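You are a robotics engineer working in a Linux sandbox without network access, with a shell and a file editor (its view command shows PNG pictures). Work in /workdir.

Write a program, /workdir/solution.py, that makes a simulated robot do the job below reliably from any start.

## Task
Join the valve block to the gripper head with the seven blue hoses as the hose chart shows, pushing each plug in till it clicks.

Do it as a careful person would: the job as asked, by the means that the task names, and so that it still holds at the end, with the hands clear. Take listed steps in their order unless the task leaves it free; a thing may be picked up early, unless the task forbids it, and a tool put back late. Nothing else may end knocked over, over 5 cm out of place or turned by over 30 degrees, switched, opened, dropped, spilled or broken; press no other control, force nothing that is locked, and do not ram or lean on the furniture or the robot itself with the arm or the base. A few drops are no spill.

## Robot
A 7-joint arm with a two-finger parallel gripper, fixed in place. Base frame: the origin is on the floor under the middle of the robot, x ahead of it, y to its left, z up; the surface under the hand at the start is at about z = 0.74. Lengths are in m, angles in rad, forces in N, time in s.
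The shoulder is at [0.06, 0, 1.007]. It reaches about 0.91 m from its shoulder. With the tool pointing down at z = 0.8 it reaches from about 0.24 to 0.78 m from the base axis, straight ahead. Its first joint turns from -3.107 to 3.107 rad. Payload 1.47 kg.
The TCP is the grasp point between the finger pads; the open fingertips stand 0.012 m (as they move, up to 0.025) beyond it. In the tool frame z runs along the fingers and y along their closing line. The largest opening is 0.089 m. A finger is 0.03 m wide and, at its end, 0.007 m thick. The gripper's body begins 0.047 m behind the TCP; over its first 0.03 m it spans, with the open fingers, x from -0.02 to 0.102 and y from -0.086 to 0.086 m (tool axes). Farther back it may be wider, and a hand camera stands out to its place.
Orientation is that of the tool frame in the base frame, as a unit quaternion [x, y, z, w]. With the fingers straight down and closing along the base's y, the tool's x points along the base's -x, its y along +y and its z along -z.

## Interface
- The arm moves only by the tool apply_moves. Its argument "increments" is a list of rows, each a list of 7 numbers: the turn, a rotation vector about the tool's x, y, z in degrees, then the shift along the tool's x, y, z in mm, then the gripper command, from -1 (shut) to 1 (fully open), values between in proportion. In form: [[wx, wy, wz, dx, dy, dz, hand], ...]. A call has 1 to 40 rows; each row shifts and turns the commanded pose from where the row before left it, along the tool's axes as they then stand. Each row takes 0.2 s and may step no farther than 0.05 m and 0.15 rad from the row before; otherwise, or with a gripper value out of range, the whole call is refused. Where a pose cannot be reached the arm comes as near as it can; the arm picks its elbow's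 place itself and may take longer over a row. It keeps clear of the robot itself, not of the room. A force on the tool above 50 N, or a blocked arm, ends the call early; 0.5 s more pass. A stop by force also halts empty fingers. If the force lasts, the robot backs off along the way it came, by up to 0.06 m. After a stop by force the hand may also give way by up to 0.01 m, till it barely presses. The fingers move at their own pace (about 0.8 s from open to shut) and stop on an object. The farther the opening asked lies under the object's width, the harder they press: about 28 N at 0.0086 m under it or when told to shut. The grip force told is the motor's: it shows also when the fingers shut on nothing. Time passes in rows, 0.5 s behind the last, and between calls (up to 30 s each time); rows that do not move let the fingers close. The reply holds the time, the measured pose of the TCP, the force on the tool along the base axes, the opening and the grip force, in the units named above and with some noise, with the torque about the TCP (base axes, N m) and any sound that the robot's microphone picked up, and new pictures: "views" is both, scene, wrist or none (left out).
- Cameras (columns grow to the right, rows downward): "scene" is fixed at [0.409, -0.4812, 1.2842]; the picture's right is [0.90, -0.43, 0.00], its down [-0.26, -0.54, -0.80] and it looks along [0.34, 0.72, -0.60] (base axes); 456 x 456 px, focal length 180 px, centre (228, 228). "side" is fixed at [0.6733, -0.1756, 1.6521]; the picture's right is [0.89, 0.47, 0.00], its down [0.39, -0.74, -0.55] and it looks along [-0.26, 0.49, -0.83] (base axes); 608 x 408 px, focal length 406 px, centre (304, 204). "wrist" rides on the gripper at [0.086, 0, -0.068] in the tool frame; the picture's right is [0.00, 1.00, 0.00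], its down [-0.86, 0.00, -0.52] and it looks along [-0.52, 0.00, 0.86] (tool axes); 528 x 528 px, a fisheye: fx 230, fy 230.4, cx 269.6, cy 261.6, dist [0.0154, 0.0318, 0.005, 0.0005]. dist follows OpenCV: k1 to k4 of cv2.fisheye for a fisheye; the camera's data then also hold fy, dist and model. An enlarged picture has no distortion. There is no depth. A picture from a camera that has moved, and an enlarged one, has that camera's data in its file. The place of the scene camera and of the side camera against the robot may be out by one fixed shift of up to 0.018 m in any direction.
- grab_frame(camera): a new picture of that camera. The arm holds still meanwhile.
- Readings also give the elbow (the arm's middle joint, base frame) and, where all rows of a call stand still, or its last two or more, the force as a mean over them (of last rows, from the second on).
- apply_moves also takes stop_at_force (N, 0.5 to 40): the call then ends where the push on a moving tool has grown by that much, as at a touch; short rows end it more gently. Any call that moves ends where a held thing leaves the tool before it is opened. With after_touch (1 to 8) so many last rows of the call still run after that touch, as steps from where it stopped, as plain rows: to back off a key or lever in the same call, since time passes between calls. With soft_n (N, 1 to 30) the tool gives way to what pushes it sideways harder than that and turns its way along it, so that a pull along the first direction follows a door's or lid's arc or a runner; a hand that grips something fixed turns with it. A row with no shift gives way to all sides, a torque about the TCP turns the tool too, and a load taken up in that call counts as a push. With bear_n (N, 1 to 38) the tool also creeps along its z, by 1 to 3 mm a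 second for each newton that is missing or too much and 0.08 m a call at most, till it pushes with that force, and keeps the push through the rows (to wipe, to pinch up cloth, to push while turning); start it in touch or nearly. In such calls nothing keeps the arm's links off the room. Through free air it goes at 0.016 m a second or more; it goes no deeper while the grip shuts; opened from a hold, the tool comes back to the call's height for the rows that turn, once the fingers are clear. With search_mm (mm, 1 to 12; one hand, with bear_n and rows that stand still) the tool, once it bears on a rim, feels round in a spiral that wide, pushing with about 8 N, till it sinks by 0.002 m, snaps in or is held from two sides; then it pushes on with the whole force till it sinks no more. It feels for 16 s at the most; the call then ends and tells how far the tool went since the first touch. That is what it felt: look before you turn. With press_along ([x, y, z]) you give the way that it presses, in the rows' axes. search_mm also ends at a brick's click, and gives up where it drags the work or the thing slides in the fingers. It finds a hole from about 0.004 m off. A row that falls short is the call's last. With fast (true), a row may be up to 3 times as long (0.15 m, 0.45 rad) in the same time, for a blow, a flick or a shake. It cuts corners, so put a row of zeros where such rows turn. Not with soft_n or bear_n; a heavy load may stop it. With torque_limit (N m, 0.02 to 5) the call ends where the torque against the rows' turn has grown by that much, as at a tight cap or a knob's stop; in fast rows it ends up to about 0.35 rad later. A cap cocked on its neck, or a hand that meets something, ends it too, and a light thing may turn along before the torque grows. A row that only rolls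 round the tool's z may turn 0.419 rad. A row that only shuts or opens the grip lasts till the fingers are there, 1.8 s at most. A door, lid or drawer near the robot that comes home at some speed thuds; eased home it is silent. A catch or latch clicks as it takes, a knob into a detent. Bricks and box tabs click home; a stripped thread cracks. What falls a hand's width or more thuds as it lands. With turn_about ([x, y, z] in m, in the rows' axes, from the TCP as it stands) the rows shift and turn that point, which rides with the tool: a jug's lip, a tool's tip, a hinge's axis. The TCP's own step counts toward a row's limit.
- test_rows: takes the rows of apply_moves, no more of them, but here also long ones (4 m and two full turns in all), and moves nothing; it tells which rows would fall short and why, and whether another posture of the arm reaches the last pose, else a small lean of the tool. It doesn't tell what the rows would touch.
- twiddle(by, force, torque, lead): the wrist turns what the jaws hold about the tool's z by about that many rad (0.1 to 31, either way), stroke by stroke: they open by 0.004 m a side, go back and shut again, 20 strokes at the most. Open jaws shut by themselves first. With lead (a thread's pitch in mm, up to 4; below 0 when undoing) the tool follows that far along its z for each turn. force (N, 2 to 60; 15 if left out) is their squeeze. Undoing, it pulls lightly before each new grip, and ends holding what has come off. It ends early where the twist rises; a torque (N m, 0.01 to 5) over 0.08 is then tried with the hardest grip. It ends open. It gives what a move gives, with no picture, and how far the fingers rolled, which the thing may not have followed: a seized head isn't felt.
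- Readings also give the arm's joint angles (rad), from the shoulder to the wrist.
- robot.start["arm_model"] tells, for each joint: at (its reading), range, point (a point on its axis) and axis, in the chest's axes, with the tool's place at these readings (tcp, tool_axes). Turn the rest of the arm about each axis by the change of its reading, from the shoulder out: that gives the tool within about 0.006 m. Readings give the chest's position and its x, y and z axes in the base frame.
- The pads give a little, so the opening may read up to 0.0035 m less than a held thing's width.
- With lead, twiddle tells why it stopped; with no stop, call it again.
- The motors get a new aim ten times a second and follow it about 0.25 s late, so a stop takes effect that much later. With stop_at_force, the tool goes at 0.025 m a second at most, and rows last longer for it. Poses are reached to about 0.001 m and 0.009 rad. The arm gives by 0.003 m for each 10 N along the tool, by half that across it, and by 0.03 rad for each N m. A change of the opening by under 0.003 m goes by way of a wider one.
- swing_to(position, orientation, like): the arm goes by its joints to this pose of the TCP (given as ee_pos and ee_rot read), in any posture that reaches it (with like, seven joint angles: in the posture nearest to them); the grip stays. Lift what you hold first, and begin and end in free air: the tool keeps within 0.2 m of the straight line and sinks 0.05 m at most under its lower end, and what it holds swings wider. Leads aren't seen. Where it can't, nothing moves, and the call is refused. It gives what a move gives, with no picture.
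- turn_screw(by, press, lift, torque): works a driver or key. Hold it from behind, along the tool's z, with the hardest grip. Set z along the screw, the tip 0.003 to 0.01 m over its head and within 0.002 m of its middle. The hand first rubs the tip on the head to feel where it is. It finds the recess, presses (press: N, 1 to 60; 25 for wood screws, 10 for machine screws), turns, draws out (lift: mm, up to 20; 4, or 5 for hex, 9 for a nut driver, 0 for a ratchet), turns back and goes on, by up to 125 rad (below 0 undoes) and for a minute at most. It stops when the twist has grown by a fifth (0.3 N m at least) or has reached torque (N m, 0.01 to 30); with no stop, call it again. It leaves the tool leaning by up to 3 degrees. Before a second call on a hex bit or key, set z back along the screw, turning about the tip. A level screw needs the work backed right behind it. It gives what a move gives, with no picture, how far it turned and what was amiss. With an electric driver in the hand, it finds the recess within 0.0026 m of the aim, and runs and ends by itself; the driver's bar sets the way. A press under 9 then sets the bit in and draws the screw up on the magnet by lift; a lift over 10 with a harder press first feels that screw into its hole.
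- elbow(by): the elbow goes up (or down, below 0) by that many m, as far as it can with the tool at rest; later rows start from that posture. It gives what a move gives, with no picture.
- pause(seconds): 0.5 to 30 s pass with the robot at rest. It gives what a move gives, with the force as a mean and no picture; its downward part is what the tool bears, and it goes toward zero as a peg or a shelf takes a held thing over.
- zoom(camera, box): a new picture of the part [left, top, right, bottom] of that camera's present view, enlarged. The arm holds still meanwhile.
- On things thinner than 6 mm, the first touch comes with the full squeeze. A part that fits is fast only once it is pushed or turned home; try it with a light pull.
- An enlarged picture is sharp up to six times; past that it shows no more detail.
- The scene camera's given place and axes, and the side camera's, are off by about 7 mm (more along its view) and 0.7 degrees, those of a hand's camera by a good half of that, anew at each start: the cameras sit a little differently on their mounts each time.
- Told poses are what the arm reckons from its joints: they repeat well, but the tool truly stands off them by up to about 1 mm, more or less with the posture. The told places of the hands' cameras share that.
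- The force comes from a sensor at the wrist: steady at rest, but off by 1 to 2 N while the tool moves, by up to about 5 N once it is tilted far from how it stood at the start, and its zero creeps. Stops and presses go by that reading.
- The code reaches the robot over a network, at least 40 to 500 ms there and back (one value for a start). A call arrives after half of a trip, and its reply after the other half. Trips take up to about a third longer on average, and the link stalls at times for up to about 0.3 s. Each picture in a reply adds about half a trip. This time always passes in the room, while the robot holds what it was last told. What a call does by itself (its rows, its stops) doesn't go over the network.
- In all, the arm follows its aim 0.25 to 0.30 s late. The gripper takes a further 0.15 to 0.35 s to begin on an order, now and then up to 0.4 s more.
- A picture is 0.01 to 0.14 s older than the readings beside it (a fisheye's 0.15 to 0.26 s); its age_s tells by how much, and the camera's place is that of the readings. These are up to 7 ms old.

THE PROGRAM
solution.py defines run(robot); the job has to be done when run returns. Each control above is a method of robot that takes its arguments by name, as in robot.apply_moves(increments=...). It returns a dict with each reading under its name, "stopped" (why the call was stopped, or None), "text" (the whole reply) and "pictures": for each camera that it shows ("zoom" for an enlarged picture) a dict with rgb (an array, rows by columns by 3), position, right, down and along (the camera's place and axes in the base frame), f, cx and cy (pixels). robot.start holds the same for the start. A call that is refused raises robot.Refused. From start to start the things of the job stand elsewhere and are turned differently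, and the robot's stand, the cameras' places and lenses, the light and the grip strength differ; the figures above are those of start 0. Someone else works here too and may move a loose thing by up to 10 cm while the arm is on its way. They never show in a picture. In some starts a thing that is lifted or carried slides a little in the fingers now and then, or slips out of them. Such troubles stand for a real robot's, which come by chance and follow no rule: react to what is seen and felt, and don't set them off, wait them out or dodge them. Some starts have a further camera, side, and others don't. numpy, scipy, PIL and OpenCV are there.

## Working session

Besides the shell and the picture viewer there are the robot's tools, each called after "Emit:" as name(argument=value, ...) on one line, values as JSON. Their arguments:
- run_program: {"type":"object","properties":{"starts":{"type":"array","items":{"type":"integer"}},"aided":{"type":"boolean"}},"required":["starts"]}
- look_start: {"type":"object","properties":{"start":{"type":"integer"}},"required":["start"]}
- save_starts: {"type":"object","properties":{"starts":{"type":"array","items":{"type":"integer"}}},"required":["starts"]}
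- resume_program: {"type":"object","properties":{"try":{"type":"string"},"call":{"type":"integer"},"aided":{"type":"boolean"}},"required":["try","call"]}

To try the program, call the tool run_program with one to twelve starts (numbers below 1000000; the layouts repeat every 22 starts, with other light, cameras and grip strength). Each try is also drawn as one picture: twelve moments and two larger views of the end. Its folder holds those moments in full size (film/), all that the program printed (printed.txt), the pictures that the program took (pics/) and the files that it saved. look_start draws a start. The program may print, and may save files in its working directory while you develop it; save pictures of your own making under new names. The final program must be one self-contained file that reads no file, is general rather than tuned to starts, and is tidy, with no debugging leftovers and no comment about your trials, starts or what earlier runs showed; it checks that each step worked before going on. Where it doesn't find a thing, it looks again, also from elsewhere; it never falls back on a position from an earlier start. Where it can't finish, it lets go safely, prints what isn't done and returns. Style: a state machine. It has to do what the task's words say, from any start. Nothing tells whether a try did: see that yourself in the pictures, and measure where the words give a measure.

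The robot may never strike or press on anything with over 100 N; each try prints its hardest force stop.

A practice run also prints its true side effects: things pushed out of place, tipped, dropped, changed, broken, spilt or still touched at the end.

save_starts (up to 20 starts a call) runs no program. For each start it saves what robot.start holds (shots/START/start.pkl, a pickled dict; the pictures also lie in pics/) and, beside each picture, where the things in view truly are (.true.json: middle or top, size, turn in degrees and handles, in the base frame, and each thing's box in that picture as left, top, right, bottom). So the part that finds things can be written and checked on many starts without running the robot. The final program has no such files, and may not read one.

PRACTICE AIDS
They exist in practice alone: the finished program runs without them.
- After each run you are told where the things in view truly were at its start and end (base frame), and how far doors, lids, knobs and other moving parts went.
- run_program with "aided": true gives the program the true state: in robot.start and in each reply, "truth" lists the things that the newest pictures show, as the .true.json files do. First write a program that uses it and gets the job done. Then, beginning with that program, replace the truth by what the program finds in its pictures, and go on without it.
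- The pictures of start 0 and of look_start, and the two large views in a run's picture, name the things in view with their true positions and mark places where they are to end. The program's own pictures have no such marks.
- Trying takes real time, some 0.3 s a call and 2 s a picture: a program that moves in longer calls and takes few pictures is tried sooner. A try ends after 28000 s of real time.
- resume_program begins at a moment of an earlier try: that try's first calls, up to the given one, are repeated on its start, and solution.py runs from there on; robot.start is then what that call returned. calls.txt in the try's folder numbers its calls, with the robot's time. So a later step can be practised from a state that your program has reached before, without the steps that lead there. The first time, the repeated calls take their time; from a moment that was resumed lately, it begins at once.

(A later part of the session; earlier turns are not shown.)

```bash
cd /workdir && cat src/p5_hoses.py src/p4_table.py
```

```text
# --------------------------------------------------------------------------- the hoses

def arc_lengths(line):
    return np.r_[0, np.cumsum(np.linalg.norm(np.diff(line, axis=0), axis=1))]


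def along_line(line, distances):
    lengths = arc_lengths(line)
    return np.stack([np.interp(distances, lengths, column) for column in line.T], axis=-1)


def find_strands(table, plugs):
    """The gleam along each hose, as lines of cells.  It breaks off under another hose."""
    light = table.image[..., 1] + table.image[..., 2]
    light = blur(light, 1.1)
    xx, xy, yy = (-cv2.Sobel(light, -1, *order) for order in ((2, 0), (1, 1), (0, 2)))
    inside = cv2.erode(table.blue, np.ones((2, 2)))
    for plug in plugs:
        collar = table.cells(plug.at(BODY_REAR)).astype(int).tolist()
        cv2.circle(inside, collar, int(PLUG_RADIUS / table.grid.step), 0, -1)
    gleam = (0.5 * (xx + yy) + np.hypot(0.5 * (xx - yy), xy)) * inside
    usual = np.percentile(gleam[inside > 0.9], 85)
    curvature = np.dstack([xx, 2 * xy, yy]) * (inside / usual)[..., None]
    owner = np.zeros(gleam.shape, np.int32)
    asides = np.linspace(-1.2, 1.2, 9)

    def follow(here, way):
        line = []
        while len(line) < 600:
            normal = np.array([-way[1], way[0]])
            spots = here + 2 * way + np.outer(asides, normal)
            across = cv2.remap(curvature, np.float32([spots, spots + way]), None, cv2.INTER_LINEAR)
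            across = across.mean(axis=0) @ [normal[0] ** 2, normal[0] * normal[1], normal[1] ** 2]
            best = np.argmax(across - 0.08 * asides ** 2)
            if across[best] < 0.2 or owner[int(spots[best, 1]), int(spots[best, 0])]:
                break
            way, here = unit(way + 0.17 * (spots[best] - here)), spots[best]
            line.append(here)
        return line

    rows, cols = np.nonzero((gleam > 0.4 * usual) & (gleam == cv2.dilate(gleam, np.ones((3, 3)))))
    strands = []
    for k in np.argsort(-gleam[rows, cols]):
        row, col = rows[k], cols[k]
        if owner[row, col]:
            continue
        seed = np.array([col, row], float)
        way = heading(0.5 * np.arctan2(-2 * xy[row, col], yy[row, col] - xx[row, col]))[:2]
        line = np.array(follow(seed, -way)[::-1] + [seed] + follow(seed, way))
        if len(line) >= 8:
            cv2.polylines(owner, [line.astype(np.int32)], False, 1, 2)
            strands.append(line)
    # Where one strand runs into another, leave open which of them goes on.
    tips = np.array([line[end] for line in strands for end in (0, -1)])
    pieces = []
    for k, line in enumerate(strands):
        near = cKDTree(np.delete(tips, [2 * k, 2 * k + 1], axis=0)).query(line)[0] < 3
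        labels, count = ndimage.label(~ndimage.binary_dilation(near))
        pieces += [line[labels == label + 1] for label in range(count)]
    return [ndimage.gaussian_filter1d(line, 1, axis=0, mode="nearest")[1:-1]
            for line in pieces if len(line) >= 8]


def bridge(start, start_way, end, end_way, count):
    """Smooth curves between ends that point at each other."""
    t = np.linspace(0, 1, count).reshape((-1,) + (1,) * np.ndim(start))
    gap = np.linalg.norm(end - start, axis=-1, keepdims=True)
    return (start + (end - start) * t * t * (3 - 2 * t)
            + gap * t * (1 - t) * (start_way * (1 - t) + end_way * t))


class Strands:
    """The strands, and how unlikely it is that one end goes on in another.  Strand k has
    the ends 2k and 2k + 1; the plugs' ends follow."""

    def __init__(self, table, plugs):
        self.table = table
        self.lines = find_strands(table, plugs)
        self.lengths = np.array([arc_lengths(line)[-1] for line in self.lines]) * table.grid.step
        stubs = [way[:8][[0, -1]] for line in self.lines for way in (line, line[::-1])]
        self.first_plug = len(stubs)
        stubs += [table.cells(plug.at(np.array([PLUG_TAIL, 0]))) for plug in plugs]
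        self.tips = np.array([stub[0] for stub in stubs])
        self.ways = np.array([unit(stub[0] - stub[1]) for stub in stubs])
        stopping = np.r_[np.repeat(np.clip(200 * self.lengths, 1, 6), 2), np.full(len(plugs), 7)]
        stopping[:self.first_plug][table.beyond_edge(table.grid.points(self.tips[:self.first_plug]))] = 2
        odds = np.exp(-self.gap_costs()) + np.diag(np.exp(-2 * stopping))
        share = np.ones(len(odds))
        for _ in range(300):              # each end has just one partner
            share = np.sqrt(share / (odds @ share))
        self.costs = -np.log(np.maximum(odds * np.outer(share, share), 1e-30))

    def gap_costs(self):
        step = self.table.grid.step
        a, b = cKDTree(self.tips).query_pairs(0.12 / step, output_type="ndarray").T
        chord = (self.tips[b] - self.tips[a]) * step
        gap = np.linalg.norm(chord, axis=1)
        middle = self.ways[a] - self.ways[b]
        middle /= np.linalg.norm(middle, axis=1, keepdims=True) + 1e-9
        ahead = (chord * middle).sum(axis=1)
        aside_squared = gap ** 2 - np.clip(ahead + 0.002, 0, abs(ahead)) ** 2
        turn = np.arccos(np.clip(-(self.ways[a] * self.ways[b]).sum(axis=1), -1, 1))
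        at_plug = b >= self.first_plug
        turn_spread = 0.012 + 0.03 * at_plug + 2.0 * gap + 100 * gap ** 2
        aside_spread = 0.0004 ** 2 + 0.0018 ** 2 * at_plug + 0.003 * gap ** 2 + 0.15 * gap ** 3
        cover = np.maximum(self.table.blue, 0.8 * self.table.dark)
        curves = bridge(self.tips[a], self.ways[a], self.tips[b], self.ways[b], 20)
        cost = (6 * np.log1p((turn ** 2 / turn_spread + aside_squared / aside_spread) / 10)
                + 0.5 * np.log(turn_spread * aside_spread / 2e-9)
                + 500 * gap * (1 - sample(cover, curves).mean(axis=0)))
        costs = np.full((len(self.tips),) * 2, np.inf)
        costs[a, b] = costs[b, a] = cost
        return costs

    def routes(self, start):
        """The likely ways on from an end: cost, length, and the ends passed in turn."""
        queue = [(0.0, 0.0, (start,))]
        for _ in range(1500):
            if not queue:
                return
            cost, length, passed = heapq.heappop(queue)
            for end in np.nonzero(self.costs[passed[-1]] < UNLIKELY - cost)[0].tolist():
                further = cost + self.costs[passed[-1], end]
                longer = length + math.dist(self.tips[end], self.tips[passed[-1]]) * self.table.grid.step
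                if end == passed[-1] or (end >= self.first_plug and end != start):
                    yield further, longer, passed + (end,)
                elif end not in passed and longer + self.lengths[end // 2] < HOSE_LENGTH + 0.08:
                    heapq.heappush(queue, (further, longer + self.lengths[end // 2],
                                           passed + (end, end ^ 1)))

    def line(self, passed):
        """The cells along a route."""
        cells = []
        for a, b in zip(passed[::2], passed[1::2]):
            if a != b:
                count = int(math.dist(self.tips[a], self.tips[b]) / 2) + 2
                cells += list(bridge(self.tips[a], self.ways[a], self.tips[b], self.ways[b], count))
            if b != passed[-1]:
                cells += list(self.lines[b // 2][::-1 if b % 2 else 1])
        return np.array(cells)


def hose_in_room(table, cells, ends):
    """The points of a traced hose: on the table, but rising to the plugs at its ends."""
    lengths = arc_lengths(cells) * table.grid.step
    z = np.full(len(cells), TABLE_Z + HOSE_RADIUS)
    for plug, distances in zip(ends, (lengths, lengths[-1] - lengths)):
        rise = plug.centre[2] - TABLE_Z - HOSE_RADIUS
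        z += rise * np.cos(np.pi / 2 * np.minimum(distances / (0.37 * rise ** 0.25), 1)) ** 2
    return table.points(cells, z)


def pairing_margins(costs):
    """For each two plugs, by how much the best pairing that joins them is worse than the best
    of all.  A plug that is paired with itself has no partner in sight."""
    count = len(costs)

    @lru_cache(maxsize=None)
    def best(rest):
        if not rest:
            return 0.0
        first = min(rest)
        return min(costs[first, other] + best(rest - {first, other}) for other in rest)

    everyone = frozenset(range(count))
    return np.array([[costs[a, b] + best(everyone - {a, b}) - best(everyone)
                      for b in range(count)] for a in range(count)])


def remembered_costs(plugs, earlier):
    """What the last look says against each pairing: most plugs stay where they were."""
    if not earlier:
        return 0.0
    earlier = [plug for plug in earlier if not plug.hidden]
    ends = np.array([PLUG_TAIL, PLUG_TIP])
    moves = np.array([[min(np.square(plug.at(ends) - old.at(ends)).sum() / 0.03 ** 2, 6.0)
                       for old in earlier] for plug in plugs])
    margins = 0.35 * np.array([old.margins for old in earlier])
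    one_end = (moves[:, :, None] + margins).min(axis=1)
    costs = (one_end[:, None] + moves).min(axis=2)
    np.fill_diagonal(costs, 3.0)
    return costs


def join_broken_lines(costs, lines):
    """Two lines that break off, as at a sharp bend, may be one hose if their lengths suit."""
    for a, b in itertools.combinations([a for a, b in lines if a == b], 2):
        line = np.vstack([lines[a, a], lines[b, b][::-1]])
        cost = costs[a, a] + costs[b, b] + 150 * max(0.0, arc_lengths(line)[-1] - HOSE_LENGTH - 0.01)
        if cost < costs[a, b]:
            costs[a, b] = costs[b, a] = cost
            lines[a, b], lines[b, a] = line, line[::-1]


def trace_hoses(table, plugs, earlier):
    """Gives each plug its hose, the plug at the other end, and how sure that is."""
    strands = Strands(table, plugs)
    costs = np.full((len(plugs),) * 2, 1.7 * UNLIKELY)
    np.fill_diagonal(costs, 1.5 * UNLIKELY)
    lines = {}
    for a, plug in enumerate(plugs):
        for cost, length, passed in sorted(strands.routes(strands.first_plug + a))[:80]:
            b = passed[-1] - strands.first_plug if passed[-1] >= strands.first_plug else a
            if length < 0.05 or cost > costs[a, b]:
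                continue
            line = hose_in_room(table, strands.line(passed), [plug] if a == b else [plug, plugs[b]])
            excess = arc_lengths(line)[-1] - HOSE_LENGTH
            if a == b or table.beyond_edge(plug.centre) or table.beyond_edge(plugs[b].centre):
                cost += 10 * abs(excess)
                excess = max(excess, 0)
            spread = 0.004 + 0.003 * (plug.port is not None) + 0.003 * (plugs[b].port is not None)
            cost += 3 * np.log1p((excess / spread) ** 2 / 6)
            if cost < costs[a, b]:
                costs[a, b] = costs[b, a] = cost
                lines[b, a], lines[a, b] = line[::-1], line
    join_broken_lines(costs, lines)
    if len(plugs) == 2 * PORTS:           # no plug is out of sight
        costs += 0.5 * UNLIKELY * np.eye(len(plugs))
    margins = pairing_margins(costs + remembered_costs(plugs, earlier))
    for a, plug in enumerate(plugs):
        b = np.argmin(margins[a])
        stub = plug.at(np.linspace(PLUG_TAIL, PLUG_TAIL - 0.04, 40))
        plug.hose = raised_over_plugs(table, lines.get((a, b), lines.get((a, a), stub)), plugs)
        plug.mate = plugs[b] if b != a else None
        plug.margins = margins[a]
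        plug.cost = costs[a, b]  #DBG
    for p, m in zip(plugs, pairing_margins(costs)): p.alone = np.sort(m)[1] if np.argmin(m) == np.argmin(p.margins) else -m[np.argmin(p.margins)]  #DBG


def hanging_ends(table, plugs):
    """A stand-in for each plug that hangs out of sight below the table's edge."""
    ends = []
    for plug in plugs:
        if plug.mate is None and table.beyond_edge(plug.hose[-1]) and not table.beyond_edge(plug.hose[0]):
            hose = plug.hose[np.nonzero(~table.beyond_edge(plug.hose))[0][-1]::-1]
            way = unit(hose[0] - along_line(hose, 0.02))
            plug.mate = Plug(hose[0] - PLUG_TAIL * way, yaw_of(way), hose=hose, mate=plug,
                             margins=plug.margins, hidden=True)
            ends.append(plug.mate)
    return ends


def raised_over_plugs(table, line, plugs):
    """The hose, lifted where it shows on top of a lying plug."""
    bodies = [plug.at(np.linspace(-0.013, 0.004, 6)) for plug in plugs if plug.port is None]
    if not bodies:
        return line
    across = (cKDTree(table.cells(np.vstack(bodies))).query(table.cells(line))[0]
              < 0.003 / table.grid.step) & (sample(table.blue, table.cells(line)) > 0.5)
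    if not across.any():
        return line
    lengths = arc_lengths(line)
    away = abs(lengths[:, None] - lengths[across]).min(axis=1)
    z = TABLE_Z + HOSE_RADIUS + 2 * PLUG_RADIUS * np.exp(-(away / 0.05) ** 2)
    return along_sight(table.eye, line, np.maximum(z, line[:, 2]))
# --------------------------------------------------------------------------- the table

def ramp(values, low, high):
    return np.clip((values - low) / (high - low), 0, 1).astype(np.float32)


class TableMap:
    """Pictures taken from one place, laid onto the table."""

    def __init__(self, views, grid):
        self.views, self.grid, self.eye = views, grid, views[0].pose.p
        image, self.seen = mosaic(views, grid)
        colours = image[::4, ::4][self.seen[::4, ::4]]
        light = colours[colours[:, 1] >= np.percentile(colours[:, 1], 50)]
        self.image = blur(image / np.median(light, axis=0), 0.7)
        red, blue = self.image[..., 0], self.image[..., 2]
        self.blue = ramp((blue - red) / (blue + red + 0.15), 0.1, 0.3) * self.seen
        self.dark = ramp(blue, 0.7, 0.45) * (1 - self.blue) * self.seen
        # The table's near edge is the strongest fall of brightness in the near third.
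        rows, cols = grid.shape
        levels = np.median(self.image[:, cols // 5:-cols // 5, 1], axis=1)
        shown = np.median(self.seen[:, cols // 5:-cols // 5], axis=1) > 0.5
        falls = ((levels[:-8] - levels[8:]) * shown[8:])[2 * rows // 3:]
        self.edge = grid.points([cols // 2, 2 * rows // 3 + 4 + np.argmax(falls)])

    def beyond_edge(self, point):
        return (point - self.edge) @ self.grid.down > -0.005

    def cells(self, points):
        """Where points of any height show."""
        return self.grid.cells(along_sight(self.eye, points, self.grid.corner[2]))

    def points(self, cells, z):
        return along_sight(self.eye, self.grid.points(cells), z)

    def best_view(self, point):
        return max(self.views, key=lambda view: view.margin(view.pixels(point)))

    def likeness(self, cells, ways):
        """How much the cells look like a blue collar with a hose behind and a dark body ahead."""
        sideways = ways[..., ::-1] * [-1, 1]

        def share(layer, alongs, asides):
            spots = [np.float32(cells + (along * ways + aside * sideways) / self.grid.step)
                     for along in alongs for aside in asides]
            return np.mean([cv2.remap(layer, spot, None, cv2.INTER_LINEAR) for spot in spots], axis=0)

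        collar = share(self.blue, (-0.0007, 0.0007), (-0.0044, -0.003, 0.003, 0.0044))
        hose = share(self.blue, (-0.007, -0.011, -0.015), (-0.001, 0.001))
        beside = share(self.blue, (0,), (-0.008, 0.008)) + share(self.blue, (-0.009,), (-0.004, 0.004))
        body = share(self.dark + 0.3 * self.blue, np.linspace(0.006, 0.022, 5), (-0.0055, 0, 0.0055))
        return (collar + hose + 1.5 * body - 0.3 * beside) / 3.5

    def shows(self, plug):
        """Whether a plug is to be seen just there."""
        collar, tip = self.cells(plug.at(np.array([-0.02, 0.0])) + 0.002 * UP)
        around = np.mgrid[-6:7, -6:7].T
        return self.likeness(collar + around, unit(tip - collar)).max() > 0.62

    def plugs(self):
        """Every plug that shows, as if it lay on the table; the surest first."""
        radius = int(0.005 / self.grid.step)
        near_dark = cv2.dilate(blur(self.dark, 0.5 * radius), np.ones((5 * radius,) * 2)) > 0.5
        cells = 2.0 * np.argwhere(((self.blue > 0.8) & near_dark)[::2, ::2])[:30000, ::-1]
        if not len(cells):
            return []
        ways = np.array([heading(turn)[:2] for turn in np.radians(np.arange(0, 360, 6))])
        likeness = self.likeness(cells[:, None], ways)
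        score = likeness.max(axis=1)
        found = []
        self.dbg = []  #DBG
        for _ in range(40):
            best = np.argmax(score)
            if score[best] < 0.65:
                break
            way = ways[np.argmax(likeness[best])] @ [self.grid.right, self.grid.down]
            collar = self.points(cells[best], TABLE_Z + PLUG_RADIUS + 0.002) - 0.002 * UP
            plug, share = fit_plug([self.best_view(collar)], Plug(collar + 0.02 * way, yaw_of(way)),
                                   (0.005, 0.005, 0.0001, 0.3, 0.005), (0.003, 0.0015, 0.001))
            plug.dbg = (round(float(score[best]), 2), round(share, 2)); self.dbg.append(plug)  #DBG
            found.append((score[best] + 0.5 * share, plug))
            score[np.linalg.norm(cells - cells[best], axis=1) < 1.5 * radius] = 0
        plugs = []
        for quality, plug in sorted(found, key=lambda entry: -entry[0]):
            if quality > 0.98 and all(math.dist(plug.at(-0.005), other.at(-0.005)) > 0.01
                                     for other in plugs):
                plugs.append(plug)
        return plugs
```

```bash
cd /workdir && cat src/p6_grips.py src/p3_plugs.py
```

```text
# --------------------------------------------------------------------------- planning grips

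GRIP_ALONG = -0.011               # the pads' middle on the plug: they stay clear of the face
# Along the plug: the pads' middle, and from where to where they bear; the radius there; a cost.
GRIP_PARTS = {"body": (GRIP_ALONG, -0.017, 0.002, PLUG_RADIUS, 0.0),
              "front": (0.011, -0.004, 0.005, PLUG_RADIUS, 0.3),
              "rear": (-0.022, -0.016, -0.007, PLUG_RADIUS, 0.3),
              "nipple": (0.0245, 0.01, 0.02, 0.003, 0.5)}
PLUG_BALLS = [(-0.016, 0.0055), (-0.011, 0.007), (-0.006, 0.007), (0.0, 0.007), (0.01, 0.003),
              (0.0145, 0.003), (0.019, 0.003)]


def wire_box(low, high):
    """Points along the edges of a box."""
    steps = np.linspace(0, 1, 6)
    cube = [p for p in itertools.product(steps, repeat=3) if sum(0 < v < 1 for v in p) <= 1]
    return np.array(low) + np.array(cube) * np.subtract(high, low)


@lru_cache(maxsize=None)
def hand_points(opening):
    """The hand's outer edges in the tool frame."""
    half = opening / 2
    finger = np.vstack([
        wire_box((-FINGER_HALF, half, -0.015), (FINGER_HALF, half + FINGER_THICK, FINGERTIP)),
        wire_box((-0.012, half, -0.02), (0.012, half + 0.013, 0.017)),
        wire_box((-0.014, half, -0.05), (0.014, half + 0.034, -0.022)),
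        wire_box((-0.014, half, -0.06), (0.014, half + 0.052, -0.038))])
    return np.vstack([finger, finger * [1, -1, 1],
                      wire_box((-0.022, -0.052, -0.17), (0.024, 0.052, -0.047)),
                      wire_box((0.024, -0.027, -0.11), (0.1, 0.027, -0.062)),
                      wire_box((-0.055, -0.04, -0.2), (0.0, 0.04, -0.078))])


@dataclass
class Grip:
    pose: Pose
    opening: float
    cost: float
    plug: Plug                    # as it will go along with the hand
    width: float = 0.0            # of what comes between the fingers


class Bench(Block):
    """The two blocks side by side, and the plugs that sit in them.  A port is (block, number)."""

    def __init__(self, valves, head):
        super().__init__((valves.centre + head.centre) / 2, yaw_of(valves.inward + head.inward))
        self.blocks = [valves, head]
        self.filled = set()
        self.edge = None              # how far out from the faces the table ends

    def plug_before(self, port, out=SEATED):
        block = self.blocks[port[0]]
        return Plug(block.ports()[port[1]] - out * block.inward, block.yaw, port=port)

    def right_of(self, port):
        return self.local(self.blocks[port[0]].ports()[port[1]])[0]

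    def at_brink(self, plug, margin=0.0):
        """Whether a small push along its hose would send the plug over the table's edge."""
        return max(self.local(plug.at(np.array([0.0, 0.07])))[:, 1] + [0.012, 0]) > self.edge - margin

    def under_hoses(self, point, ports, margin=0.0):
        """Whether the point lies where the hoses come down from these ports."""
        right, out, _ = self.local(point)
        return out < 0.16 + margin and any(abs(right - self.right_of(port)) < 0.045 + margin
                                           for port in ports)

    def clearance(self, pose, opening):
        """How far the hand stays from the blocks, the seated plugs and the chart."""
        points = pose.to_room(hand_points(opening))
        nearest = np.inf
        for side, block in enumerate(self.blocks):
            boxes = BLOCK_BOXES + HEAD_BOXES * side
            for number in [number for where, number in self.filled if where == side]:
                right = (number - PORTS // 2) * PORT_PITCH
                boxes = boxes + [((right - PLUG_RADIUS, 0, 0), (right + PLUG_RADIUS, 0.04, 0.055))]
            local, boxes = block.local(points)[:, None], np.array(boxes)
            outside = np.maximum(boxes[:, 0] - local, local - boxes[:, 1]).max(axis=2)
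            nearest = min(nearest, outside.min())
        return nearest

    def allows(self, pose, opening, margin=0.003):
        return (pose.spare_reach() > 0 and abs(pose.twist()) < MOST_TWIST
                and self.clearance(pose, opening) > margin)

    def seating(self, port, held, slack=0.0):
        """The hand's pose that seats a plug held so, or None.  With slack, the plug may meet the
        port a little askew and the fingers may come up to the face."""
        seated = self.plug_before(port)
        for pitch, spare, roll in itertools.product(np.unique(slack * np.array([0, 12, 24, 36])), (0.015, 0),
                                                    np.radians([0, 8, -8, 16, -16, 24, -24])):
            plug = replace(seated, pitch=pitch, centre=seated.centre - PLUG_TIP * pitch * UP)
            pose = carrying(held, plug, roll)
            if (pose.spare_reach() > spare - slack
                    and self.allows(pose.moved((0.0015 - 0.75 * slack) * seated.axis), RELEASE_OPENING, 0.001)):
                return pose
        return None


def carrying(held, plug, roll=0.0):
    """The hand's pose that puts a plug there, given the plug's pose in the tool frame."""
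    return Pose.placing(held.p, plug.centre, tool_axes(plug.yaw, plug.pitch, roll) @ held.axes.T)


def in_hand(pose, plug):
    """The plug's pose in the tool frame, turned about its own axis to suit the fingers."""
    axis = plug.axis @ pose.axes
    down = unit(UP - axis * axis[2])
    return Pose(pose.to_local(plug.centre), np.column_stack([axis, np.cross(down, axis), down]))


class Clutter:
    """What else lies on the table while one plug is handled, as balls (x, y, z, radius)."""

    def __init__(self, plugs, handled):
        others = [plug for plug in plugs if plug is not handled]
        lines = [plug.hose[:len(plug.hose) // 2 + 1 if plug.mate else None:2]
                 for plug in others if plug.mate is not handled]
        points = np.vstack(lines + [handled.hose[arc_lengths(handled.hose) > 0.35]])
        self.hoses = np.c_[points, np.full(len(points), HOSE_RADIUS)]
        alongs, radii = np.array(PLUG_BALLS).T
        self.plugs = np.vstack([np.zeros((0, 4))] + [np.c_[plug.at(alongs), radii] for plug in others])

    def shifted(self, shift):
        moved = copy.copy(self)
        moved.hoses, moved.plugs = self.hoses + np.r_[shift, 0], self.plugs + np.r_[shift, 0]
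        return moved


def under_fingers(balls, pose, opening):
    """For the balls under or between the fingers: how far the fingertips stay over them, and
    where they lie along and across the pads."""
    radii = balls[:, 3]
    tops = pose.to_local(balls[:, :3] + np.outer(radii, UP))
    gaps = (FINGERTIP - tops[:, 2]) / pose.axes[2, 2]
    meets = tops + gaps[:, None] * pose.axes[2]
    inside = ((abs(meets[:, 0]) < FINGER_HALF + radii + 0.001)
              & (abs(meets[:, 1]) < opening / 2 + FINGER_THICK + radii + 0.001))
    return gaps[inside], meets[inside, 1]


def hits(balls, pose, opening):
    return (under_fingers(balls, pose, opening)[0] < 0.002).any()


def room(balls, points):
    """How far the points keep from the balls, seen from above."""
    distances, nearest = cKDTree(balls[:, :2]).query(points[..., :2])
    return distances - balls[nearest, 3]


def over_table(pose, opening):
    return pose.to_room(hand_points(opening))[:, 2].min() - TABLE_Z


def plug_grips(bench, clutter, plug, part, tilts, flips=(False,)):
    """The ways to take the plug by that part."""
    grips = []
    middle, first, last, radius, extra = GRIP_PARTS[part]
    if plug.hidden or bench.local(plug.at(first))[1] > bench.edge:
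        return grips
    rolls = np.radians([0, 7, -7, 13, -13])
    for tilt, roll, flip, play in itertools.product(tilts, rolls, flips, (0.012, 0.006)):
        opening = round(2 * radius + play, 3)
        pitch = np.clip(plug.pitch, -0.4, 0.4) * (-1 if flip else 1)
        axes = tool_axes(plug.yaw + np.pi * flip, tilt + pitch, roll)
        pose = Pose.placing([0, 0, FINGERTIP - 0.006], plug.at(middle), axes)
        gaps, asides = under_fingers(clutter.hoses, pose, opening)
        lying = gaps > -0.01
        rise = max(0.0, 0.0013 - over_table(pose, opening), *(0.0004 - gaps[lying]))
        pose = pose.moved(rise * axes[:, 2] / axes[2, 2])
        depths = FINGERTIP - pose.to_local(plug.at(np.linspace(first, last, 11)))[:, 2]
        hold = np.clip(depths / 0.003, 0, 1).mean()
        if (hold > 0.18 and not hits(clutter.plugs, pose, opening)
                and bench.allows(pose, opening) and bench.allows(pose.moved(0.04 * UP), opening)):
            across = (abs(asides[~lying]) < opening / 2).any()
            cost = (extra + 2 * (1 - hold) + 10 * max(0.0, 0.28 - hold) + abs(tilt) + 2 * abs(roll)
                    + 0.2 * flip + 0.1 * (play < 0.01) + 0.5 * (pose.spare_reach() < 0.01)
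                    + 0.3 * lying.any() + 1.2 * (~lying).any() + 2.5 * across)
            grips.append(Grip(pose, opening, cost, plug, 2 * radius))
    return grips


def usual_hold(tilt):
    """A plug's pose in the tool frame when it is taken by its body with that tilt."""
    plug = Plug(np.zeros(3), 0.0)
    return in_hand(Pose.placing([0, 0, FINGERTIP - 0.004], plug.at(GRIP_ALONG), tool_axes(0, tilt)), plug)


def seating_tilts(bench, port):
    return [tilt for tilt in np.radians([7, 9, 12, 16, 20, 25, 30])
            if bench.seating(port, usual_hold(tilt))]


def seating_grips(bench, clutter, plug, port):
    """The ways to take the plug so that it can then be pushed into the port."""
    tilts = seating_tilts(bench, port)
    grips = plug_grips(bench, clutter, plug, "body", tilts) if abs(plug.pitch) < 0.4 else []
    # The tilt that the port itself demands is no fault of where the plug lies.
    return [replace(grip, cost=grip.cost - 4 * tilts[0] + 0.25) for grip in grips]


def shifting_grips(bench, clutter, plug):
    """The ways to take the plug only to lay it elsewhere."""
    return [grip for part in GRIP_PARTS for grip in plug_grips(
        bench, clutter, plug, part, np.radians([0, 10, -10, 20, -20]), (False, True))]


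def overhang(bench, plug):
    """How much of the plug's hose shows beyond the table's edge, and how much is out of sight."""
    lengths = arc_lengths(plug.hose)
    shown = lengths[np.argmax(bench.local(plug.hose)[:, 1] < bench.edge)]
    return shown, plug.hidden * np.clip(HOSE_LENGTH - lengths[-1], 0, 0.3)


def hose_grips(bench, clutter, plug):
    """The ways to take the plug's hose where it lies on the table."""
    grips = []
    shown, unseen = overhang(bench, plug)
    for distance in np.arange(shown + 0.021, min(shown + 0.26, arc_lengths(plug.hose)[-1] - 0.02), 0.01):
        near, middle, far = along_line(plug.hose, distance + np.array([-0.012, 0, 0.012]))
        yaw = yaw_of(near - far)
        ahead = at_height(middle + (distance + unseen - PLUG_TAIL) * heading(yaw), TABLE_Z + PLUG_RADIUS)
        for flip, opening in itertools.product((False, True), (0.017, 0.01)):
            pose = Pose.placing([0, 0, FINGERTIP], at_height((near + middle + far) / 3, TABLE_Z),
                                tool_axes(yaw + np.pi * flip))
            if (not hits(clutter.plugs, pose, opening)
                    and bench.allows(pose, opening) and bench.allows(pose.moved(0.04 * UP), opening)):
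                cost = (0.6 + 14 * (distance - shown) + 0.2 * flip + 0.3 * (opening < 0.015)
                        + 2.5 * hits(clutter.hoses, pose, opening))
                grips.append(Grip(pose, opening, cost, replace(plug, centre=ahead, yaw=yaw), 2 * HOSE_RADIUS))
    return grips


def rake_pose(bench, point, yaw, lean):
    """Shut fingers that lean away from the faces, with their lowest edge at the point."""
    axes = tool_axes(yaw, 0, lean * np.sign(np.cross(heading(yaw), bench.inward)[2]))
    return Pose.placing([0, -FINGER_THICK * np.sign(axes[2, 1]), FINGERTIP], point, axes)


def rakes(bench, clutter, plug):
    """The ways to set the shut fingers behind a hose that lies close along a block."""
    grips = []
    for distance in np.arange(0.02, min(0.3, arc_lengths(plug.hose)[-1] - 0.015), 0.01):
        stretch = bench.local(along_line(plug.hose, distance + np.linspace(-0.015, 0.015, 7)))
        right, out = stretch[3, 0], stretch[:, 1].min()
        if out > 0.065:
            break
        for behind, lean, side in itertools.product((0.006, 0.002, -0.003, -0.007),
                                                    np.radians([20, 30, 40]), (-1, 1)):
            yaw = bench.yaw + side * np.pi / 2
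            pose = rake_pose(bench, bench.spot(right, out - behind, TABLE_Z), yaw, lean)
            if (bench.allows(pose, 0, 0.002) and bench.allows(pose.moved(0.02 * UP), 0, 0.002)
                    and bench.allows(pose.moved(0.02 * UP - 0.06 * pose.axes[:, 2]), 0)
                    and not hits(clutter.plugs, pose, 0)):
                cost = (1.2 + 10 * distance + 0.5 * lean + 40 * (0.006 - behind) + 1.2 * (behind < 0)
                        + 0.1 * abs(pose.twist()))
                grips.append(Grip(pose, 0.0, cost, plug))
    return grips


def resting_place(bench, clutter, plug, held, twist, ports, shunned):
    """A place for a plug that is held so: near, free, easy to reach, natural for its hose, and
    not under the hoses of these ports."""
    right, out, _ = bench.local(plug.centre)
    span = min(0.2 + np.linalg.norm(held.p[:2]), 0.42)
    pivot = along_line(plug.hose, span - overhang(bench, plug)[1])
    costs, places = [], []
    for sideways, outward, turn in itertools.product(
            np.arange(-0.3, 0.301, 0.02), np.arange(0.08, bench.edge - 0.04, 0.01), (0.0, 0.35, -0.35)):
        centre = bench.spot(right + sideways, outward, TABLE_Z + PLUG_RADIUS)
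        place = replace(plug, centre=centre, yaw=yaw_of(centre - pivot) + turn, pitch=0.0)
        taut = plug.mate and math.dist(centre, plug.mate.at(-0.08)) > (0.43 if plug.mate.port else 0.55)
        if not taut and not bench.at_brink(place, 0.02) and abs(right + sideways) < 0.45:
            places.append(place)
            costs.append(3 * np.hypot(sideways, outward - out) + abs(turn)
                         + 6 * abs(math.dist(centre, pivot) - span - 0.015)
                         + 2 * bench.under_hoses(centre, ports, 0.02)
                         + sum(math.dist(centre[:2], old[:2]) < 0.03 for old in shunned))
    if not places:
        return None
    lines = np.array([place.at(np.linspace(0.02, -0.14, 17)) for place in places])
    beside_plugs = room(clutter.plugs, lines)
    free = np.minimum(beside_plugs[:, :7], room(clutter.hoses, lines[:, :7])).min(axis=1)
    costs = (costs + 70 * np.clip(0.035 - free, 0, None)
             + 40 * np.clip(0.025 - beside_plugs.min(axis=1), 0, None))
    for place in (places[k] for k in np.argsort(costs)[:600]):
        again = Pose.placing([0, 0, FINGERTIP], place.at(GRIP_ALONG), tool_axes(place.yaw, 0.15))
        pose = carrying(held, place)
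        if (again.spare_reach() > 0.025 and abs(again.twist()) < MOST_TWIST - 0.3
                and abs(pose.twist() - twist) < 2.8 and bench.local(pose.p)[1] < bench.edge - 0.02
                and bench.allows(pose, 0.024) and bench.allows(again, 0.026, 0.012)):
            return place
    return None
# --------------------------------------------------------------------------- the plugs

# Each part's outline: (place along the axis, radius).
PLUG_PARTS = {
    "collar": [(PLUG_TAIL, 0.0052), (PLUG_TAIL + 0.0003, 0.00555), (BODY_REAR, 0.00555)],
    "body": [(BODY_REAR, 0.0061), (BODY_REAR + 0.0007, 0.0068),
             (BODY_FRONT - 0.0007, 0.0068), (BODY_FRONT, 0.0061)],
    "nipple": [(BODY_FRONT, 0.0029), (PLUG_TIP - 0.001, 0.0029), (PLUG_TIP, 0.0019)],
}


@dataclass(eq=False)
class Plug:
    centre: np.ndarray
    yaw: float
    pitch: float = 0.0
    port: tuple = None            # where it sits, if it does
    hose: np.ndarray = None       # points along its hose, from the plug on
    mate: "Plug" = field(default=None, repr=False)
    margins: np.ndarray = None    # how unlikely each plug is as its mate
    hidden: bool = False          # it hangs below the table's edge

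    @property
    def frame(self):
        return Pose(self.centre, tool_axes(self.yaw, self.pitch))

    @property
    def axis(self):
        return heading(self.yaw) * np.cos(self.pitch) + UP * np.sin(self.pitch)

    @property
    def sure(self):
        return np.sort(self.margins)[1]

    def at(self, along):
        return self.centre + np.multiply.outer(along, self.axis)

    def box(self, margin):
        half = np.array([PLUG_TIP, PLUG_RADIUS, PLUG_RADIUS]) + margin
        return self.frame.to_room((2 * np.array(list(np.ndindex(2, 2, 2))) - 1) * half)


def plug_outline(view, plug):
    """For each part: the points of its outline that show (plug frame), and their normals."""
    frame, camera = plug.frame, view.pose
    eye = frame.to_local(camera.p)[0]
    turns = np.linspace(0, 2 * np.pi, 40, endpoint=False)
    nearest_first = sorted(PLUG_PARTS, key=lambda part: abs(
        np.clip(eye, PLUG_PARTS[part][0][0], PLUG_PARTS[part][-1][0]) - eye))
    in_front, outline = [], []
    for part in nearest_first:
        rings = np.concatenate([np.c_[np.full(len(turns), x), r * np.cos(turns), r * np.sin(turns)]
                                for x, r in PLUG_PARTS[part]])
        hull = ConvexHull(view.pixels(frame.to_room(rings)))
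        points, normals = [], []
        for (a, b), side in zip(rings[hull.simplices], hull.equations):
            count = int(np.linalg.norm(b - a) / 0.0012) + 1
            points += [a + (b - a) * (k + 0.5) / count for k in range(count)]
            normals += [side[:2]] * count
        points, normals = np.array(points), np.array(normals)
        pixels = view.pixels(frame.to_room(points))
        gap = 0.0006 * view.focal[0] / np.linalg.norm(camera.p - plug.centre)
        shows = view.margin(pixels) > 2
        for sides in in_front:
            shows &= (pixels @ sides[:, :2].T + sides[:, 2]).max(axis=1) > gap
        in_front.append(hull.equations)
        outline.append((part, points[shows], normals[shows]))
    return outline


def plug_edges(view, plug, reach):
    """Looks up to reach (m) across the outline for each part's edge.  Gives the outline's
    points and normals, the pixels of the edges, and their weights."""
    scale = view.focal[0] / view.pose.to_local(plug.centre)[2]
    steps = np.arange(-reach - 0.0006, reach + 0.00061, 0.0001)
    rows = []
    for part, points, normals in plug_outline(view, plug):
        pixels = view.pixels(plug.frame.to_room(points))
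        cuts = pixels[:, None] + normals[:, None] * steps[:, None] * scale
        colour = np.dstack([sample(view.smooth[..., k], cuts) for k in range(3)])
        level = colour[..., 0] - colour[..., 2] if part == "collar" else colour[..., 2]
        rise = 6 * ndimage.gaussian_filter1d(level, 2, order=1, mode="nearest")
        strength = rise / (ndimage.maximum_filter1d(colour[..., 2], 21) + 25)
        if part == "nipple":
            strength = 0.7 * abs(strength)
        best = np.argmax((strength * np.exp(-0.5 * (steps / reach) ** 2))[:, 6:-6], axis=1) + 6
        each = np.arange(len(points))
        rows.append((points, normals / scale, cuts[each, best],
                     np.clip((strength[each, best] - 0.03) / 0.15, 0, 1)))
    return [np.concatenate(column) for column in zip(*rows)]


def fit_plug(views, guess, doubt, reaches):
    """The plug whose outline suits the views, and the share of its outline that was found.
    doubt: how far the guess may be off along, across, in height (m), in yaw and in pitch."""
    def plug_at(x):
        return replace(guess, centre=guess.frame.to_room(x[:3]), yaw=guess.yaw + x[3],
                       pitch=guess.pitch + x[4])

    def misses(x):
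        frame = plug_at(x).frame
        return np.concatenate([((view.pixels(frame.to_room(points)) - found) * normals).sum(axis=1)
                               for view, (points, normals, found, _) in zip(views, edges)])

    x = np.zeros(5)
    for reach in reaches:
        edges = [plug_edges(view, plug_at(x), reach) for view in views]
        weights = np.concatenate([edge[-1] for edge in edges])
        if len(weights) < 40:
            return guess, 0.0
        start, miss = x, misses(x)
        slopes = np.column_stack([(misses(x + 1e-5 * e) - miss) / 1e-5 for e in np.eye(5)])
        for _ in range(8):
            left = miss + slopes @ (x - start)
            trust = weights / (1 + (left / (0.3 * reach)) ** 2) / 0.0005 ** 2
            x = np.linalg.solve(slopes.T * trust @ slopes + np.diag(np.asarray(doubt) ** -2.0),
                                slopes.T * trust @ (slopes @ start - miss))
    return plug_at(x), float(np.mean(np.exp(-(misses(x) / 0.0005) ** 2) * (weights > 0.3)))


def locate_plug(views, guesses, doubt):
    """The best fit to close views, starting from each of the guesses."""
    fits = []
    for guess in guesses:
        rough, _ = fit_plug(views, guess, (*doubt[:2], 0.0005, doubt[3], 0.002), (0.005, 0.003, 0.0015))
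        fits.append(fit_plug(views, rough, doubt, (0.0008, 0.0005, 0.0005)))
    return max(fits, key=lambda fit: fit[1])
```

```bash
cd /workdir && cat src/p2_blocks.py src/p2b_chart.py; cat dev/t20.py dev/u.py dev/s.sh
```

```text
# --------------------------------------------------------------------------- the blocks

@dataclass
class Block:
    """The middle port's mouth, and the way in which the plugs go in."""
    centre: np.ndarray
    yaw: float

    @property
    def inward(self):
        return heading(self.yaw)

    @property
    def right(self):
        return heading(self.yaw - np.pi / 2)

    def ports(self):
        return self.centre + np.outer(np.arange(PORTS) - PORTS // 2, self.right) * PORT_PITCH

    def nuts(self):
        return self.ports() - NUT_MIDDLE * self.inward

    def spot(self, right, out, z):
        return at_height(self.centre + right * self.right - out * self.inward, z)

    def local(self, points):
        """To the right of the middle port, out from the face, and above the table."""
        origin = at_height(self.centre, TABLE_Z)
        return (np.asarray(points) - origin) @ np.column_stack([self.right, -self.inward, UP])


def find_hose_bundle(view):
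    """The middle of the thin blue things at table height, and the way across them."""
    grid = Grid.around(np.array([0.3, 0.0, TABLE_Z]), heading(0), heading(np.pi / 2),
                       1.3, 1.8, 0.002)
    image, margin = view.warp(grid)
    points = grid.points()
    lines = standing_out(blueness(image), 4)
    around = cv2.blur(image[..., 1], (15, 15))
    near = np.linalg.norm((points - SHOULDER)[..., :2], axis=-1) < 0.85
    found = (lines > 0.12) & (margin > 0) & near & (around > 70)
    if found.sum() < 400:
        return None
    middle = np.median(points[found], axis=0)
    smooth = blur(lines * found, 2)
    gx, gy = cv2.Sobel(smooth, -1, 1, 0), cv2.Sobel(smooth, -1, 0, 1)
    yaw = 0.5 * float(np.arctan2(2 * (gx * gy).sum(), (gx * gx - gy * gy).sum()))
    if heading(yaw) @ (middle - SHOULDER) < 0:
        yaw = wrap(yaw + np.pi)
    return Block(middle, yaw)


def brassiness(image):
    """How much more yellow than the rest; blue and red count for nothing."""
    yellow = (image[..., 1] - image[..., 2]) / (image[..., 1] + image[..., 2] + 30)
    return np.clip(yellow - np.median(yellow), -0.08, 0.3)


def find_port_rows(views, rough):
    """Rows of seven brass nuts, from left to right."""
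    grid = Grid.around(rough.spot(0, -0.15, TABLE_Z + PORT_HEIGHT), rough.right, -rough.inward,
                       1.3, 0.5, 0.001)
    image, seen = mosaic(views, grid)
    image[~seen] = np.median(image[seen], axis=0)
    brass = blur(standing_out(blur(brassiness(image), 1), 13), 3)[::2, ::2]
    size = brass.shape[::-1]
    best, best_turn = np.zeros_like(brass), np.zeros_like(brass)
    for turn in np.radians(np.arange(-30, 30.1, 1)):
        half_pitch = PORT_PITCH / (4 * grid.step) * np.array([np.cos(turn), np.sin(turn)])
        comb = np.array([cv2.warpAffine(brass, np.c_[np.eye(2), -k * half_pitch], size)
                         for k in range(-PORTS, PORTS + 1)])
        teeth = comb[1::2] - 0.5 * (comb[:-1:2] + comb[2::2])
        score = np.sort(teeth, axis=0)[:3].mean(axis=0)
        best_turn[score > best] = turn
        best = np.maximum(best, score)
    blocks = []
    for _ in range(2):
        place, score = peak(best)
        log('port row', place, score)  #DBG
        if score < 0.02:
            break
        col, row = np.round(place).astype(int)
        blocks.append(Block(grid.points(2 * place), rough.yaw - float(best_turn[row, col])))
        best[:, max(col - 130, 0):col + 130] = 0
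    return sorted(blocks, key=lambda block: block.centre @ rough.right)


def nut_scores(view, grid):
    """How well a hexagonal brass ring fits at each cell of a grid on a block's face."""
    x, y = Grid.around(grid.corner, grid.right, grid.down, 0.027, 0.029, grid.step).offsets()
    across = np.maximum(abs(x), 0.5 * abs(x) + 0.866 * abs(y))
    ring = np.clip(np.minimum(NUT_FLATS - across, across - NUT_BORE) / grid.step + 0.5, 0, 1)
    ring = blur(ring.astype(np.float32), 0.0005 / grid.step)
    image, margin = view.warp(grid)
    brass = brassiness(blur(image, 0.0003 / grid.step)).clip(0) * (margin > 0)
    rows, cols = ring.shape[0] // 2, ring.shape[1] // 2
    score = cv2.matchTemplate(np.pad(brass, ((rows, rows), (cols, cols))), ring,
                              cv2.TM_CCOEFF_NORMED)
    return score * cv2.erode((margin > 0).astype(np.uint8), np.ones((rows, cols), np.uint8),
                             iterations=2)


def find_nuts(view, block):
    """The pixel of each nut of the block that the view shows well, by port."""
    grid = Grid.around(block.nuts()[PORTS // 2], block.right, -UP, 0.32, 0.07, 0.00025)
    score = nut_scores(view, grid)
    reach = int(0.014 / grid.step)
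    found = {}
    for port, (col, _) in enumerate(np.round(grid.cells(block.nuts())).astype(int)):
        place, fit = peak(score[:, col - reach:col + reach])
        if fit > 0.6:
            found[port] = view.pixels(grid.points(place + [col - reach, 0]))
    return found


def calibrate(mount, blocks, sightings):
    """Fits the camera's mount and the blocks' places to sightings (view, block, nuts).
    Returns the typical miss in metres."""
    def apply(x):
        mount[:] = x[:6]
        for k, block in enumerate(blocks):
            block.centre = np.r_[x[7 + 3 * k:9 + 3 * k], x[6]]
            block.yaw = float(x[9 + 3 * k])

    def misses():
        rows = []
        for view, block, nuts in sightings:
            local = view.pose.to_local(block.nuts()[list(nuts)])
            sight = np.c_[view.slopes(list(nuts.values())), np.ones(len(nuts))]
            rows.append(np.cross(local, sight / np.linalg.norm(sight, axis=1, keepdims=True)))
        return np.concatenate(rows)

    def residuals(x):
        apply(x)
        return np.r_[misses().ravel() / 0.0008, x[:3] / 0.004, x[3:6] / 0.008,
                     (x[6] - TABLE_Z - PORT_HEIGHT) / 0.001]

    start = np.r_[mount, blocks[0].centre[2],
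                  np.concatenate([[*block.centre[:2], block.yaw] for block in blocks])]
    apply(least_squares(residuals, start, loss="soft_l1", x_scale=0.001).x)
    return float(np.median(np.linalg.norm(misses(), axis=1)))
# --------------------------------------------------------------------------- the chart

def chart_grid(bench):
    """A plane that leans back behind the blocks, about as the chart does."""
    return Grid.around(bench.spot(0, -0.25, TABLE_Z + 0.22), bench.right,
                       -unit(UP + 0.35 * bench.inward), 1.0, 0.5, 0.001)


def find_dashes(view, grid):
    """The chart's blue dashes: the middle cell of each, and the way from there to its right end."""
    image, margin = view.warp(grid)
    blue = standing_out(blueness(blur(image, 1)), 12) * (margin > 0)
    count, labels, stats, _ = cv2.connectedComponentsWithStats((blue > 0.15).astype(np.uint8))
    dashes = []
    for label in range(1, count):
        if 50 < stats[label, cv2.CC_STAT_AREA] < 900:
            cells = np.argwhere(labels == label)[:, ::-1]
            spreads, ways = np.linalg.eigh(np.cov(cells.T))
            if spreads[1] > 5 * spreads[0] and abs(ways[0, 1]) > 0.8:
                dashes.append((cells.mean(axis=0),
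                               ways[:, 1] * np.sign(ways[0, 1]) * np.sqrt(3 * spreads[1])))
    return sorted(dashes, key=lambda dash: dash[0][1])[:PORTS]


def glyph(gray):
    """The dark sign in the middle of a patch, brought to one size and to unit contrast."""
    gray = cv2.normalize(blur(gray, 0.8), None, 0, 255, cv2.NORM_MINMAX).astype(np.uint8)
    ink = cv2.threshold(gray, 0, 1, cv2.THRESH_BINARY_INV + cv2.THRESH_OTSU)[1]
    labels = cv2.connectedComponents(ink)[1]
    central = np.outer(np.hanning(ink.shape[0]), np.hanning(ink.shape[1])) * ink
    sign = labels == np.argmax(np.bincount(labels.ravel(), central.ravel()))
    col, row, width, height = cv2.boundingRect(sign.astype(np.uint8))
    sign = blur(cv2.resize(np.float32(sign[row:row + height, col:col + width]), (24, 24)), 0.8)
    return unit((sign - sign.mean()).ravel())


def port_labels(views, block):
    """The sign above each port."""
    return np.array([glyph(mosaic(views, Grid.around(port + 0.029 * UP, block.right, -UP,
                                                     0.032, 0.032, 0.0005))[0][..., 1])
                     for port in block.ports()])


def read_chart(view, grid, labels):
    """For each port of the valve block the head's port that the chart joins to it, or None."""
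    dashes = find_dashes(view, grid)
    if len(dashes) < PORTS:
        return None
    gray = view.warp(grid)[0][..., 2]
    u, v = np.meshgrid(np.linspace(-1.4, 1.4, 64), np.linspace(-0.5, 0.5, 56))
    signs = []
    for middle, half in dashes:
        below = sorted((other - middle for other, _ in dashes), key=np.linalg.norm)[1]
        signs.append([glyph(sample(gray, middle + (u + side)[..., None] * half
                                   + v[..., None] * below * np.sign(below[1])))
                      for side in (-2.3, 2.3)])
    ports = []
    for side, known in enumerate(labels):
        fits = np.array(signs)[:, side] @ known.T
        ports.append(linear_sum_assignment(fits, maximize=True)[1])
        chosen = fits[np.arange(PORTS), ports[-1]]
        log('chart fits', chosen.min(), (chosen - np.sort(fits, axis=1)[:, -2]).min())  #DBG
        if chosen.min() < 0.6 or (chosen < fits.max(axis=1) - 0.03).any():
            return None
    return ports[1][np.argsort(ports[0])].tolist()
from u import *
import types
for a in sys.argv[1:]:
    r,k=a.split(':'); f=sorted(glob.glob('/workdir/runs/%s/d*_over.pkl'%r.replace('_','_start')))[int(k)]
    print('==',a,f[-13:]); d=ld(f); ps=read_table(tmap(d),d['bench'],set(ORDER),[])
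    for p in ps: p.__dict__.setdefault('cost',0); p.__dict__.setdefault('alone',0)
    report(types.SimpleNamespace(plugs=ps,bench=d['bench']))
import sys,pickle,glob,json,time
sys.path.insert(0,'/workdir/dev')
import sol
from sol import *
from mont import mont
def _un(o):
    if isinstance(o,(list,tuple)): return type(o)(_un(v) for v in o)
    if isinstance(o,dict):
        d={k:_un(v) for k,v in o.items() if k!='__c'}
        if '__c' in o:
            c=getattr(sol,o['__c']); x=c.__new__(c); x.__dict__.update(d); return x
        return d
    return o
def ld(f): return _un(pickle.load(open(sorted(glob.glob(f))[-1],'rb')))
def old(f,mount=None):
    o,r=pickle.load(open(f,'rb')); return View(list(o['pictures'].values())[0],np.zeros(6) if mount is None else mount)
def u8(i):
    i=np.clip(i,0,255).astype(np.uint8)
    return np.ascontiguousarray(i[:,:,::-1]) if i.ndim==3 else np.dstack([i]*3)
def show(ims,cols=1,f='/workdir/tmp/a.png',scale=1):
    m=mont(ims,cols)
    if scale!=1: m=cv2.resize(m,None,fx=scale,fy=scale,interpolation=cv2.INTER_AREA if scale<1 else cv2.INTER_NEAREST)
    cv2.imwrite(f,m)
def txt(im,s,p=(3,14),c=(0,255,255),k=0.5): cv2.putText(im,str(s),(int(p[0]),int(p[1])),0,k,c,1); return im
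def rd(s): return sorted(glob.glob('/workdir/runs/008_start%d'%s)+glob.glob('/workdir/runs/009_start%d'%s)+glob.glob('/workdir/runs/010_start%d'%s))[-1]
def drawfit(view,plug,k=1):
    im=u8(view.rgb)
    if k!=1: im=cv2.resize(im,None,fx=k,fy=k,interpolation=cv2.INTER_CUBIC)
    for part,local,normals in plug_outline(view,plug):
        for p in view.pixels(plug.frame.to_room(local)):
            p=(p+0.5)*k-0.5
            cv2.circle(im,(int(round(p[0])),int(round(p[1]))),1,{'body':(0,0,255),'collar':(0,255,255),'nipple':(0,255,0)}[part],-1)
    return im
def tmap(d):
    b=d['bench']; return TableMap(d['views'],Grid.around(b.spot(0,0.16,TABLE_Z+0.003),b.right,-b.inward,1.1,0.44,0.0005))
def drawmap(m,ps=(),paths=()):
    im=u8(m.image*190)
    cols=[(0,0,255),(0,200,0),(0,200,255),(255,0,255),(255,255,0),(0,120,255),(255,255,255),(0,0,0)]
    for k,p in enumerate(paths):
        if p is not None: cv2.polylines(im,[np.round(p).astype(np.int32)],False,cols[k%8],2)
    for k,p in enumerate(ps):
        a,b=m.cells(p.at(np.array([-0.0215,0.0215]))).astype(int).tolist()
        cv2.arrowedLine(im,a,b,(0,255,255),2); cv2.putText(im,str(k),(b[0]-10,b[1]-18),0,0.9,(0,0,160),2)
    return im
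def overpic(f):
    d=ld(f); m=tmap(d); ps=read_table(m,d['bench'],d['bench'].filled,[])
    return drawmap(m,ps,[m.cells(p.hose) for k,p in enumerate(ps) if p.mate is None or ps.index(p.mate)>k])
def fakejob(d):
    j=Job.__new__(Job); j.bench=Bench(*d['blocks']) if 'blocks' in d else d['bench']; j.chart=[2,0,1,5,3,6,4]; j.table=tmap(d); j.tried=[]; j.looks=1; j.plugs=read_table(j.table,j.bench,j.bench.filled,[]); j.fast=set(j.bench.filled); return j
#!/bin/bash
# compact summary of the irregular events of runs
for d in "$@"; do echo "== $d  $(tail -1 $d/log.txt | cut -c1-40) | $(grep CHECKPOINT $d/log.txt | tail -1)"
awk '/WANT/{w=$3} /STATE (rake|shift_by_hose|shift_by_plug)/{printf "%s:%s ", w, $3} /TROUBLE/{$1="";$2=""; printf "\n  %s:TROUBLE%s\n", w, $0} /fell short|refused/{printf "%s:SHORT ", w} /pressed (26|32)/{printf "%s:P%s ", w,$3}  /plugs [0-9]+ [0-9]+ /{if ($3+$4!=14) printf "[%s+%s] ", $3,$4} END{print ""}' $d/log.txt | sed 's/shift_by_//g'
grep HOSE $d/log.txt | awk '{s=$(NF-2)+0; if (m==""||s<m) m=s} END{print "  min sure", m}'
done
```

```bash
cd /workdir/dev && cat ed.py t19.py t18.py; nproc; ls ../runs/018_start63 | head; ls ../runs/018_start63/*over.pkl | wc -l; du -sh ../runs; df -h /workdir | tail -1
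```

```text
def sub(f,a,b):
    f='/workdir/src/'+[n for n in __import__('os').listdir('/workdir/src') if n.startswith(f+'_')][0]
    s=open(f).read(); assert s.count(a)==1,(f,a,s.count(a)); open(f,'w').write(s.replace(a,b))
from u import *
import re
for r in ('016_start24','016_start16'):
    L=open('/workdir/runs/%s/log.txt'%r).read(); i=L.index('STATE take_in_port'); f=re.findall(r'd\d+_over.pkl',L[:i])[-1]
    j=fakejob(ld('/workdir/runs/%s/%s'%(r,f))); b=j.bench; port=[p for p in ORDER if p in b.filled][-1]
    for proud in (0,.005,.01):
        seen,s=locate_plug([j.table.best_view(b.plug_before(port).centre)],[b.plug_before(port,SEATED+proud)],(0.004,0.001,0.0001,0.02,0.001))
        print(r,port,proud,b.plug_before(port).frame.to_local(seen.centre),s)
from u import *
d=ld('/workdir/runs/016_start24/d136_over.pkl'); j=fakejob(d); b=j.bench
h=ld('/workdir/runs/016_start24/d137_hover.pkl')
p=[p for p in j.plugs if p.port is None][0]; c=Clutter(j.plugs,p)
print(np.degrees(seating_tilts(b,(1,6))))
for q in (p,h['seen']):
    print(q.centre,q.pitch,[(round(g.cost,2),np.degrees(np.arcsin(g.pose.axes[2,:2])).round()) for g in seating_grips(b,c,q,(1,6))])
port=(1,6)
for tilt in (12,16,20):
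    row=[]
    for roll in (-40,-32,-24,-16,-8,0,8,16,24,32,40):
        p=b.plug_before(port); pose=carrying(usual_hold(np.radians(tilt)),p,np.radians(roll)).moved(0.0025*p.axis)
        row.append('%5.1f%s'%(1000*b.clearance(pose,RELEASE_OPENING),' ' if pose.spare_reach()>0 else 'x'))
    print('  %3d'%tilt,*row)
show([txt(overpic(f),f[-26:],(10,40),k=1.3) for f in ('/workdir/runs/016_start15/d083_over.pkl','/workdir/runs/016_start24/d110_over.pkl')],1,scale=0.55)
for r,q in (('15',[0.3479,0.4651,0.7988]),('15',[0.4057,0.4462,0.7691]),('24',[0.2061,-0.6427,0.8224]),('24',[0.1896,-0.6676,0.7682])):
    print(r,ld('/workdir/runs/016_start%s/d001_state.pkl'%r)['bench'].local(np.array(q)))
2
calls.txt
d001_state.pkl
d002_over.pkl
d003_state.pkl
d004_over.pkl
d005_hover.pkl
d006_state.pkl
d007_over.pkl
d008_hover.pkl
d009_state.pkl
65
13G	../runs
/dev/vda        252G   15G   67G  18% /
```

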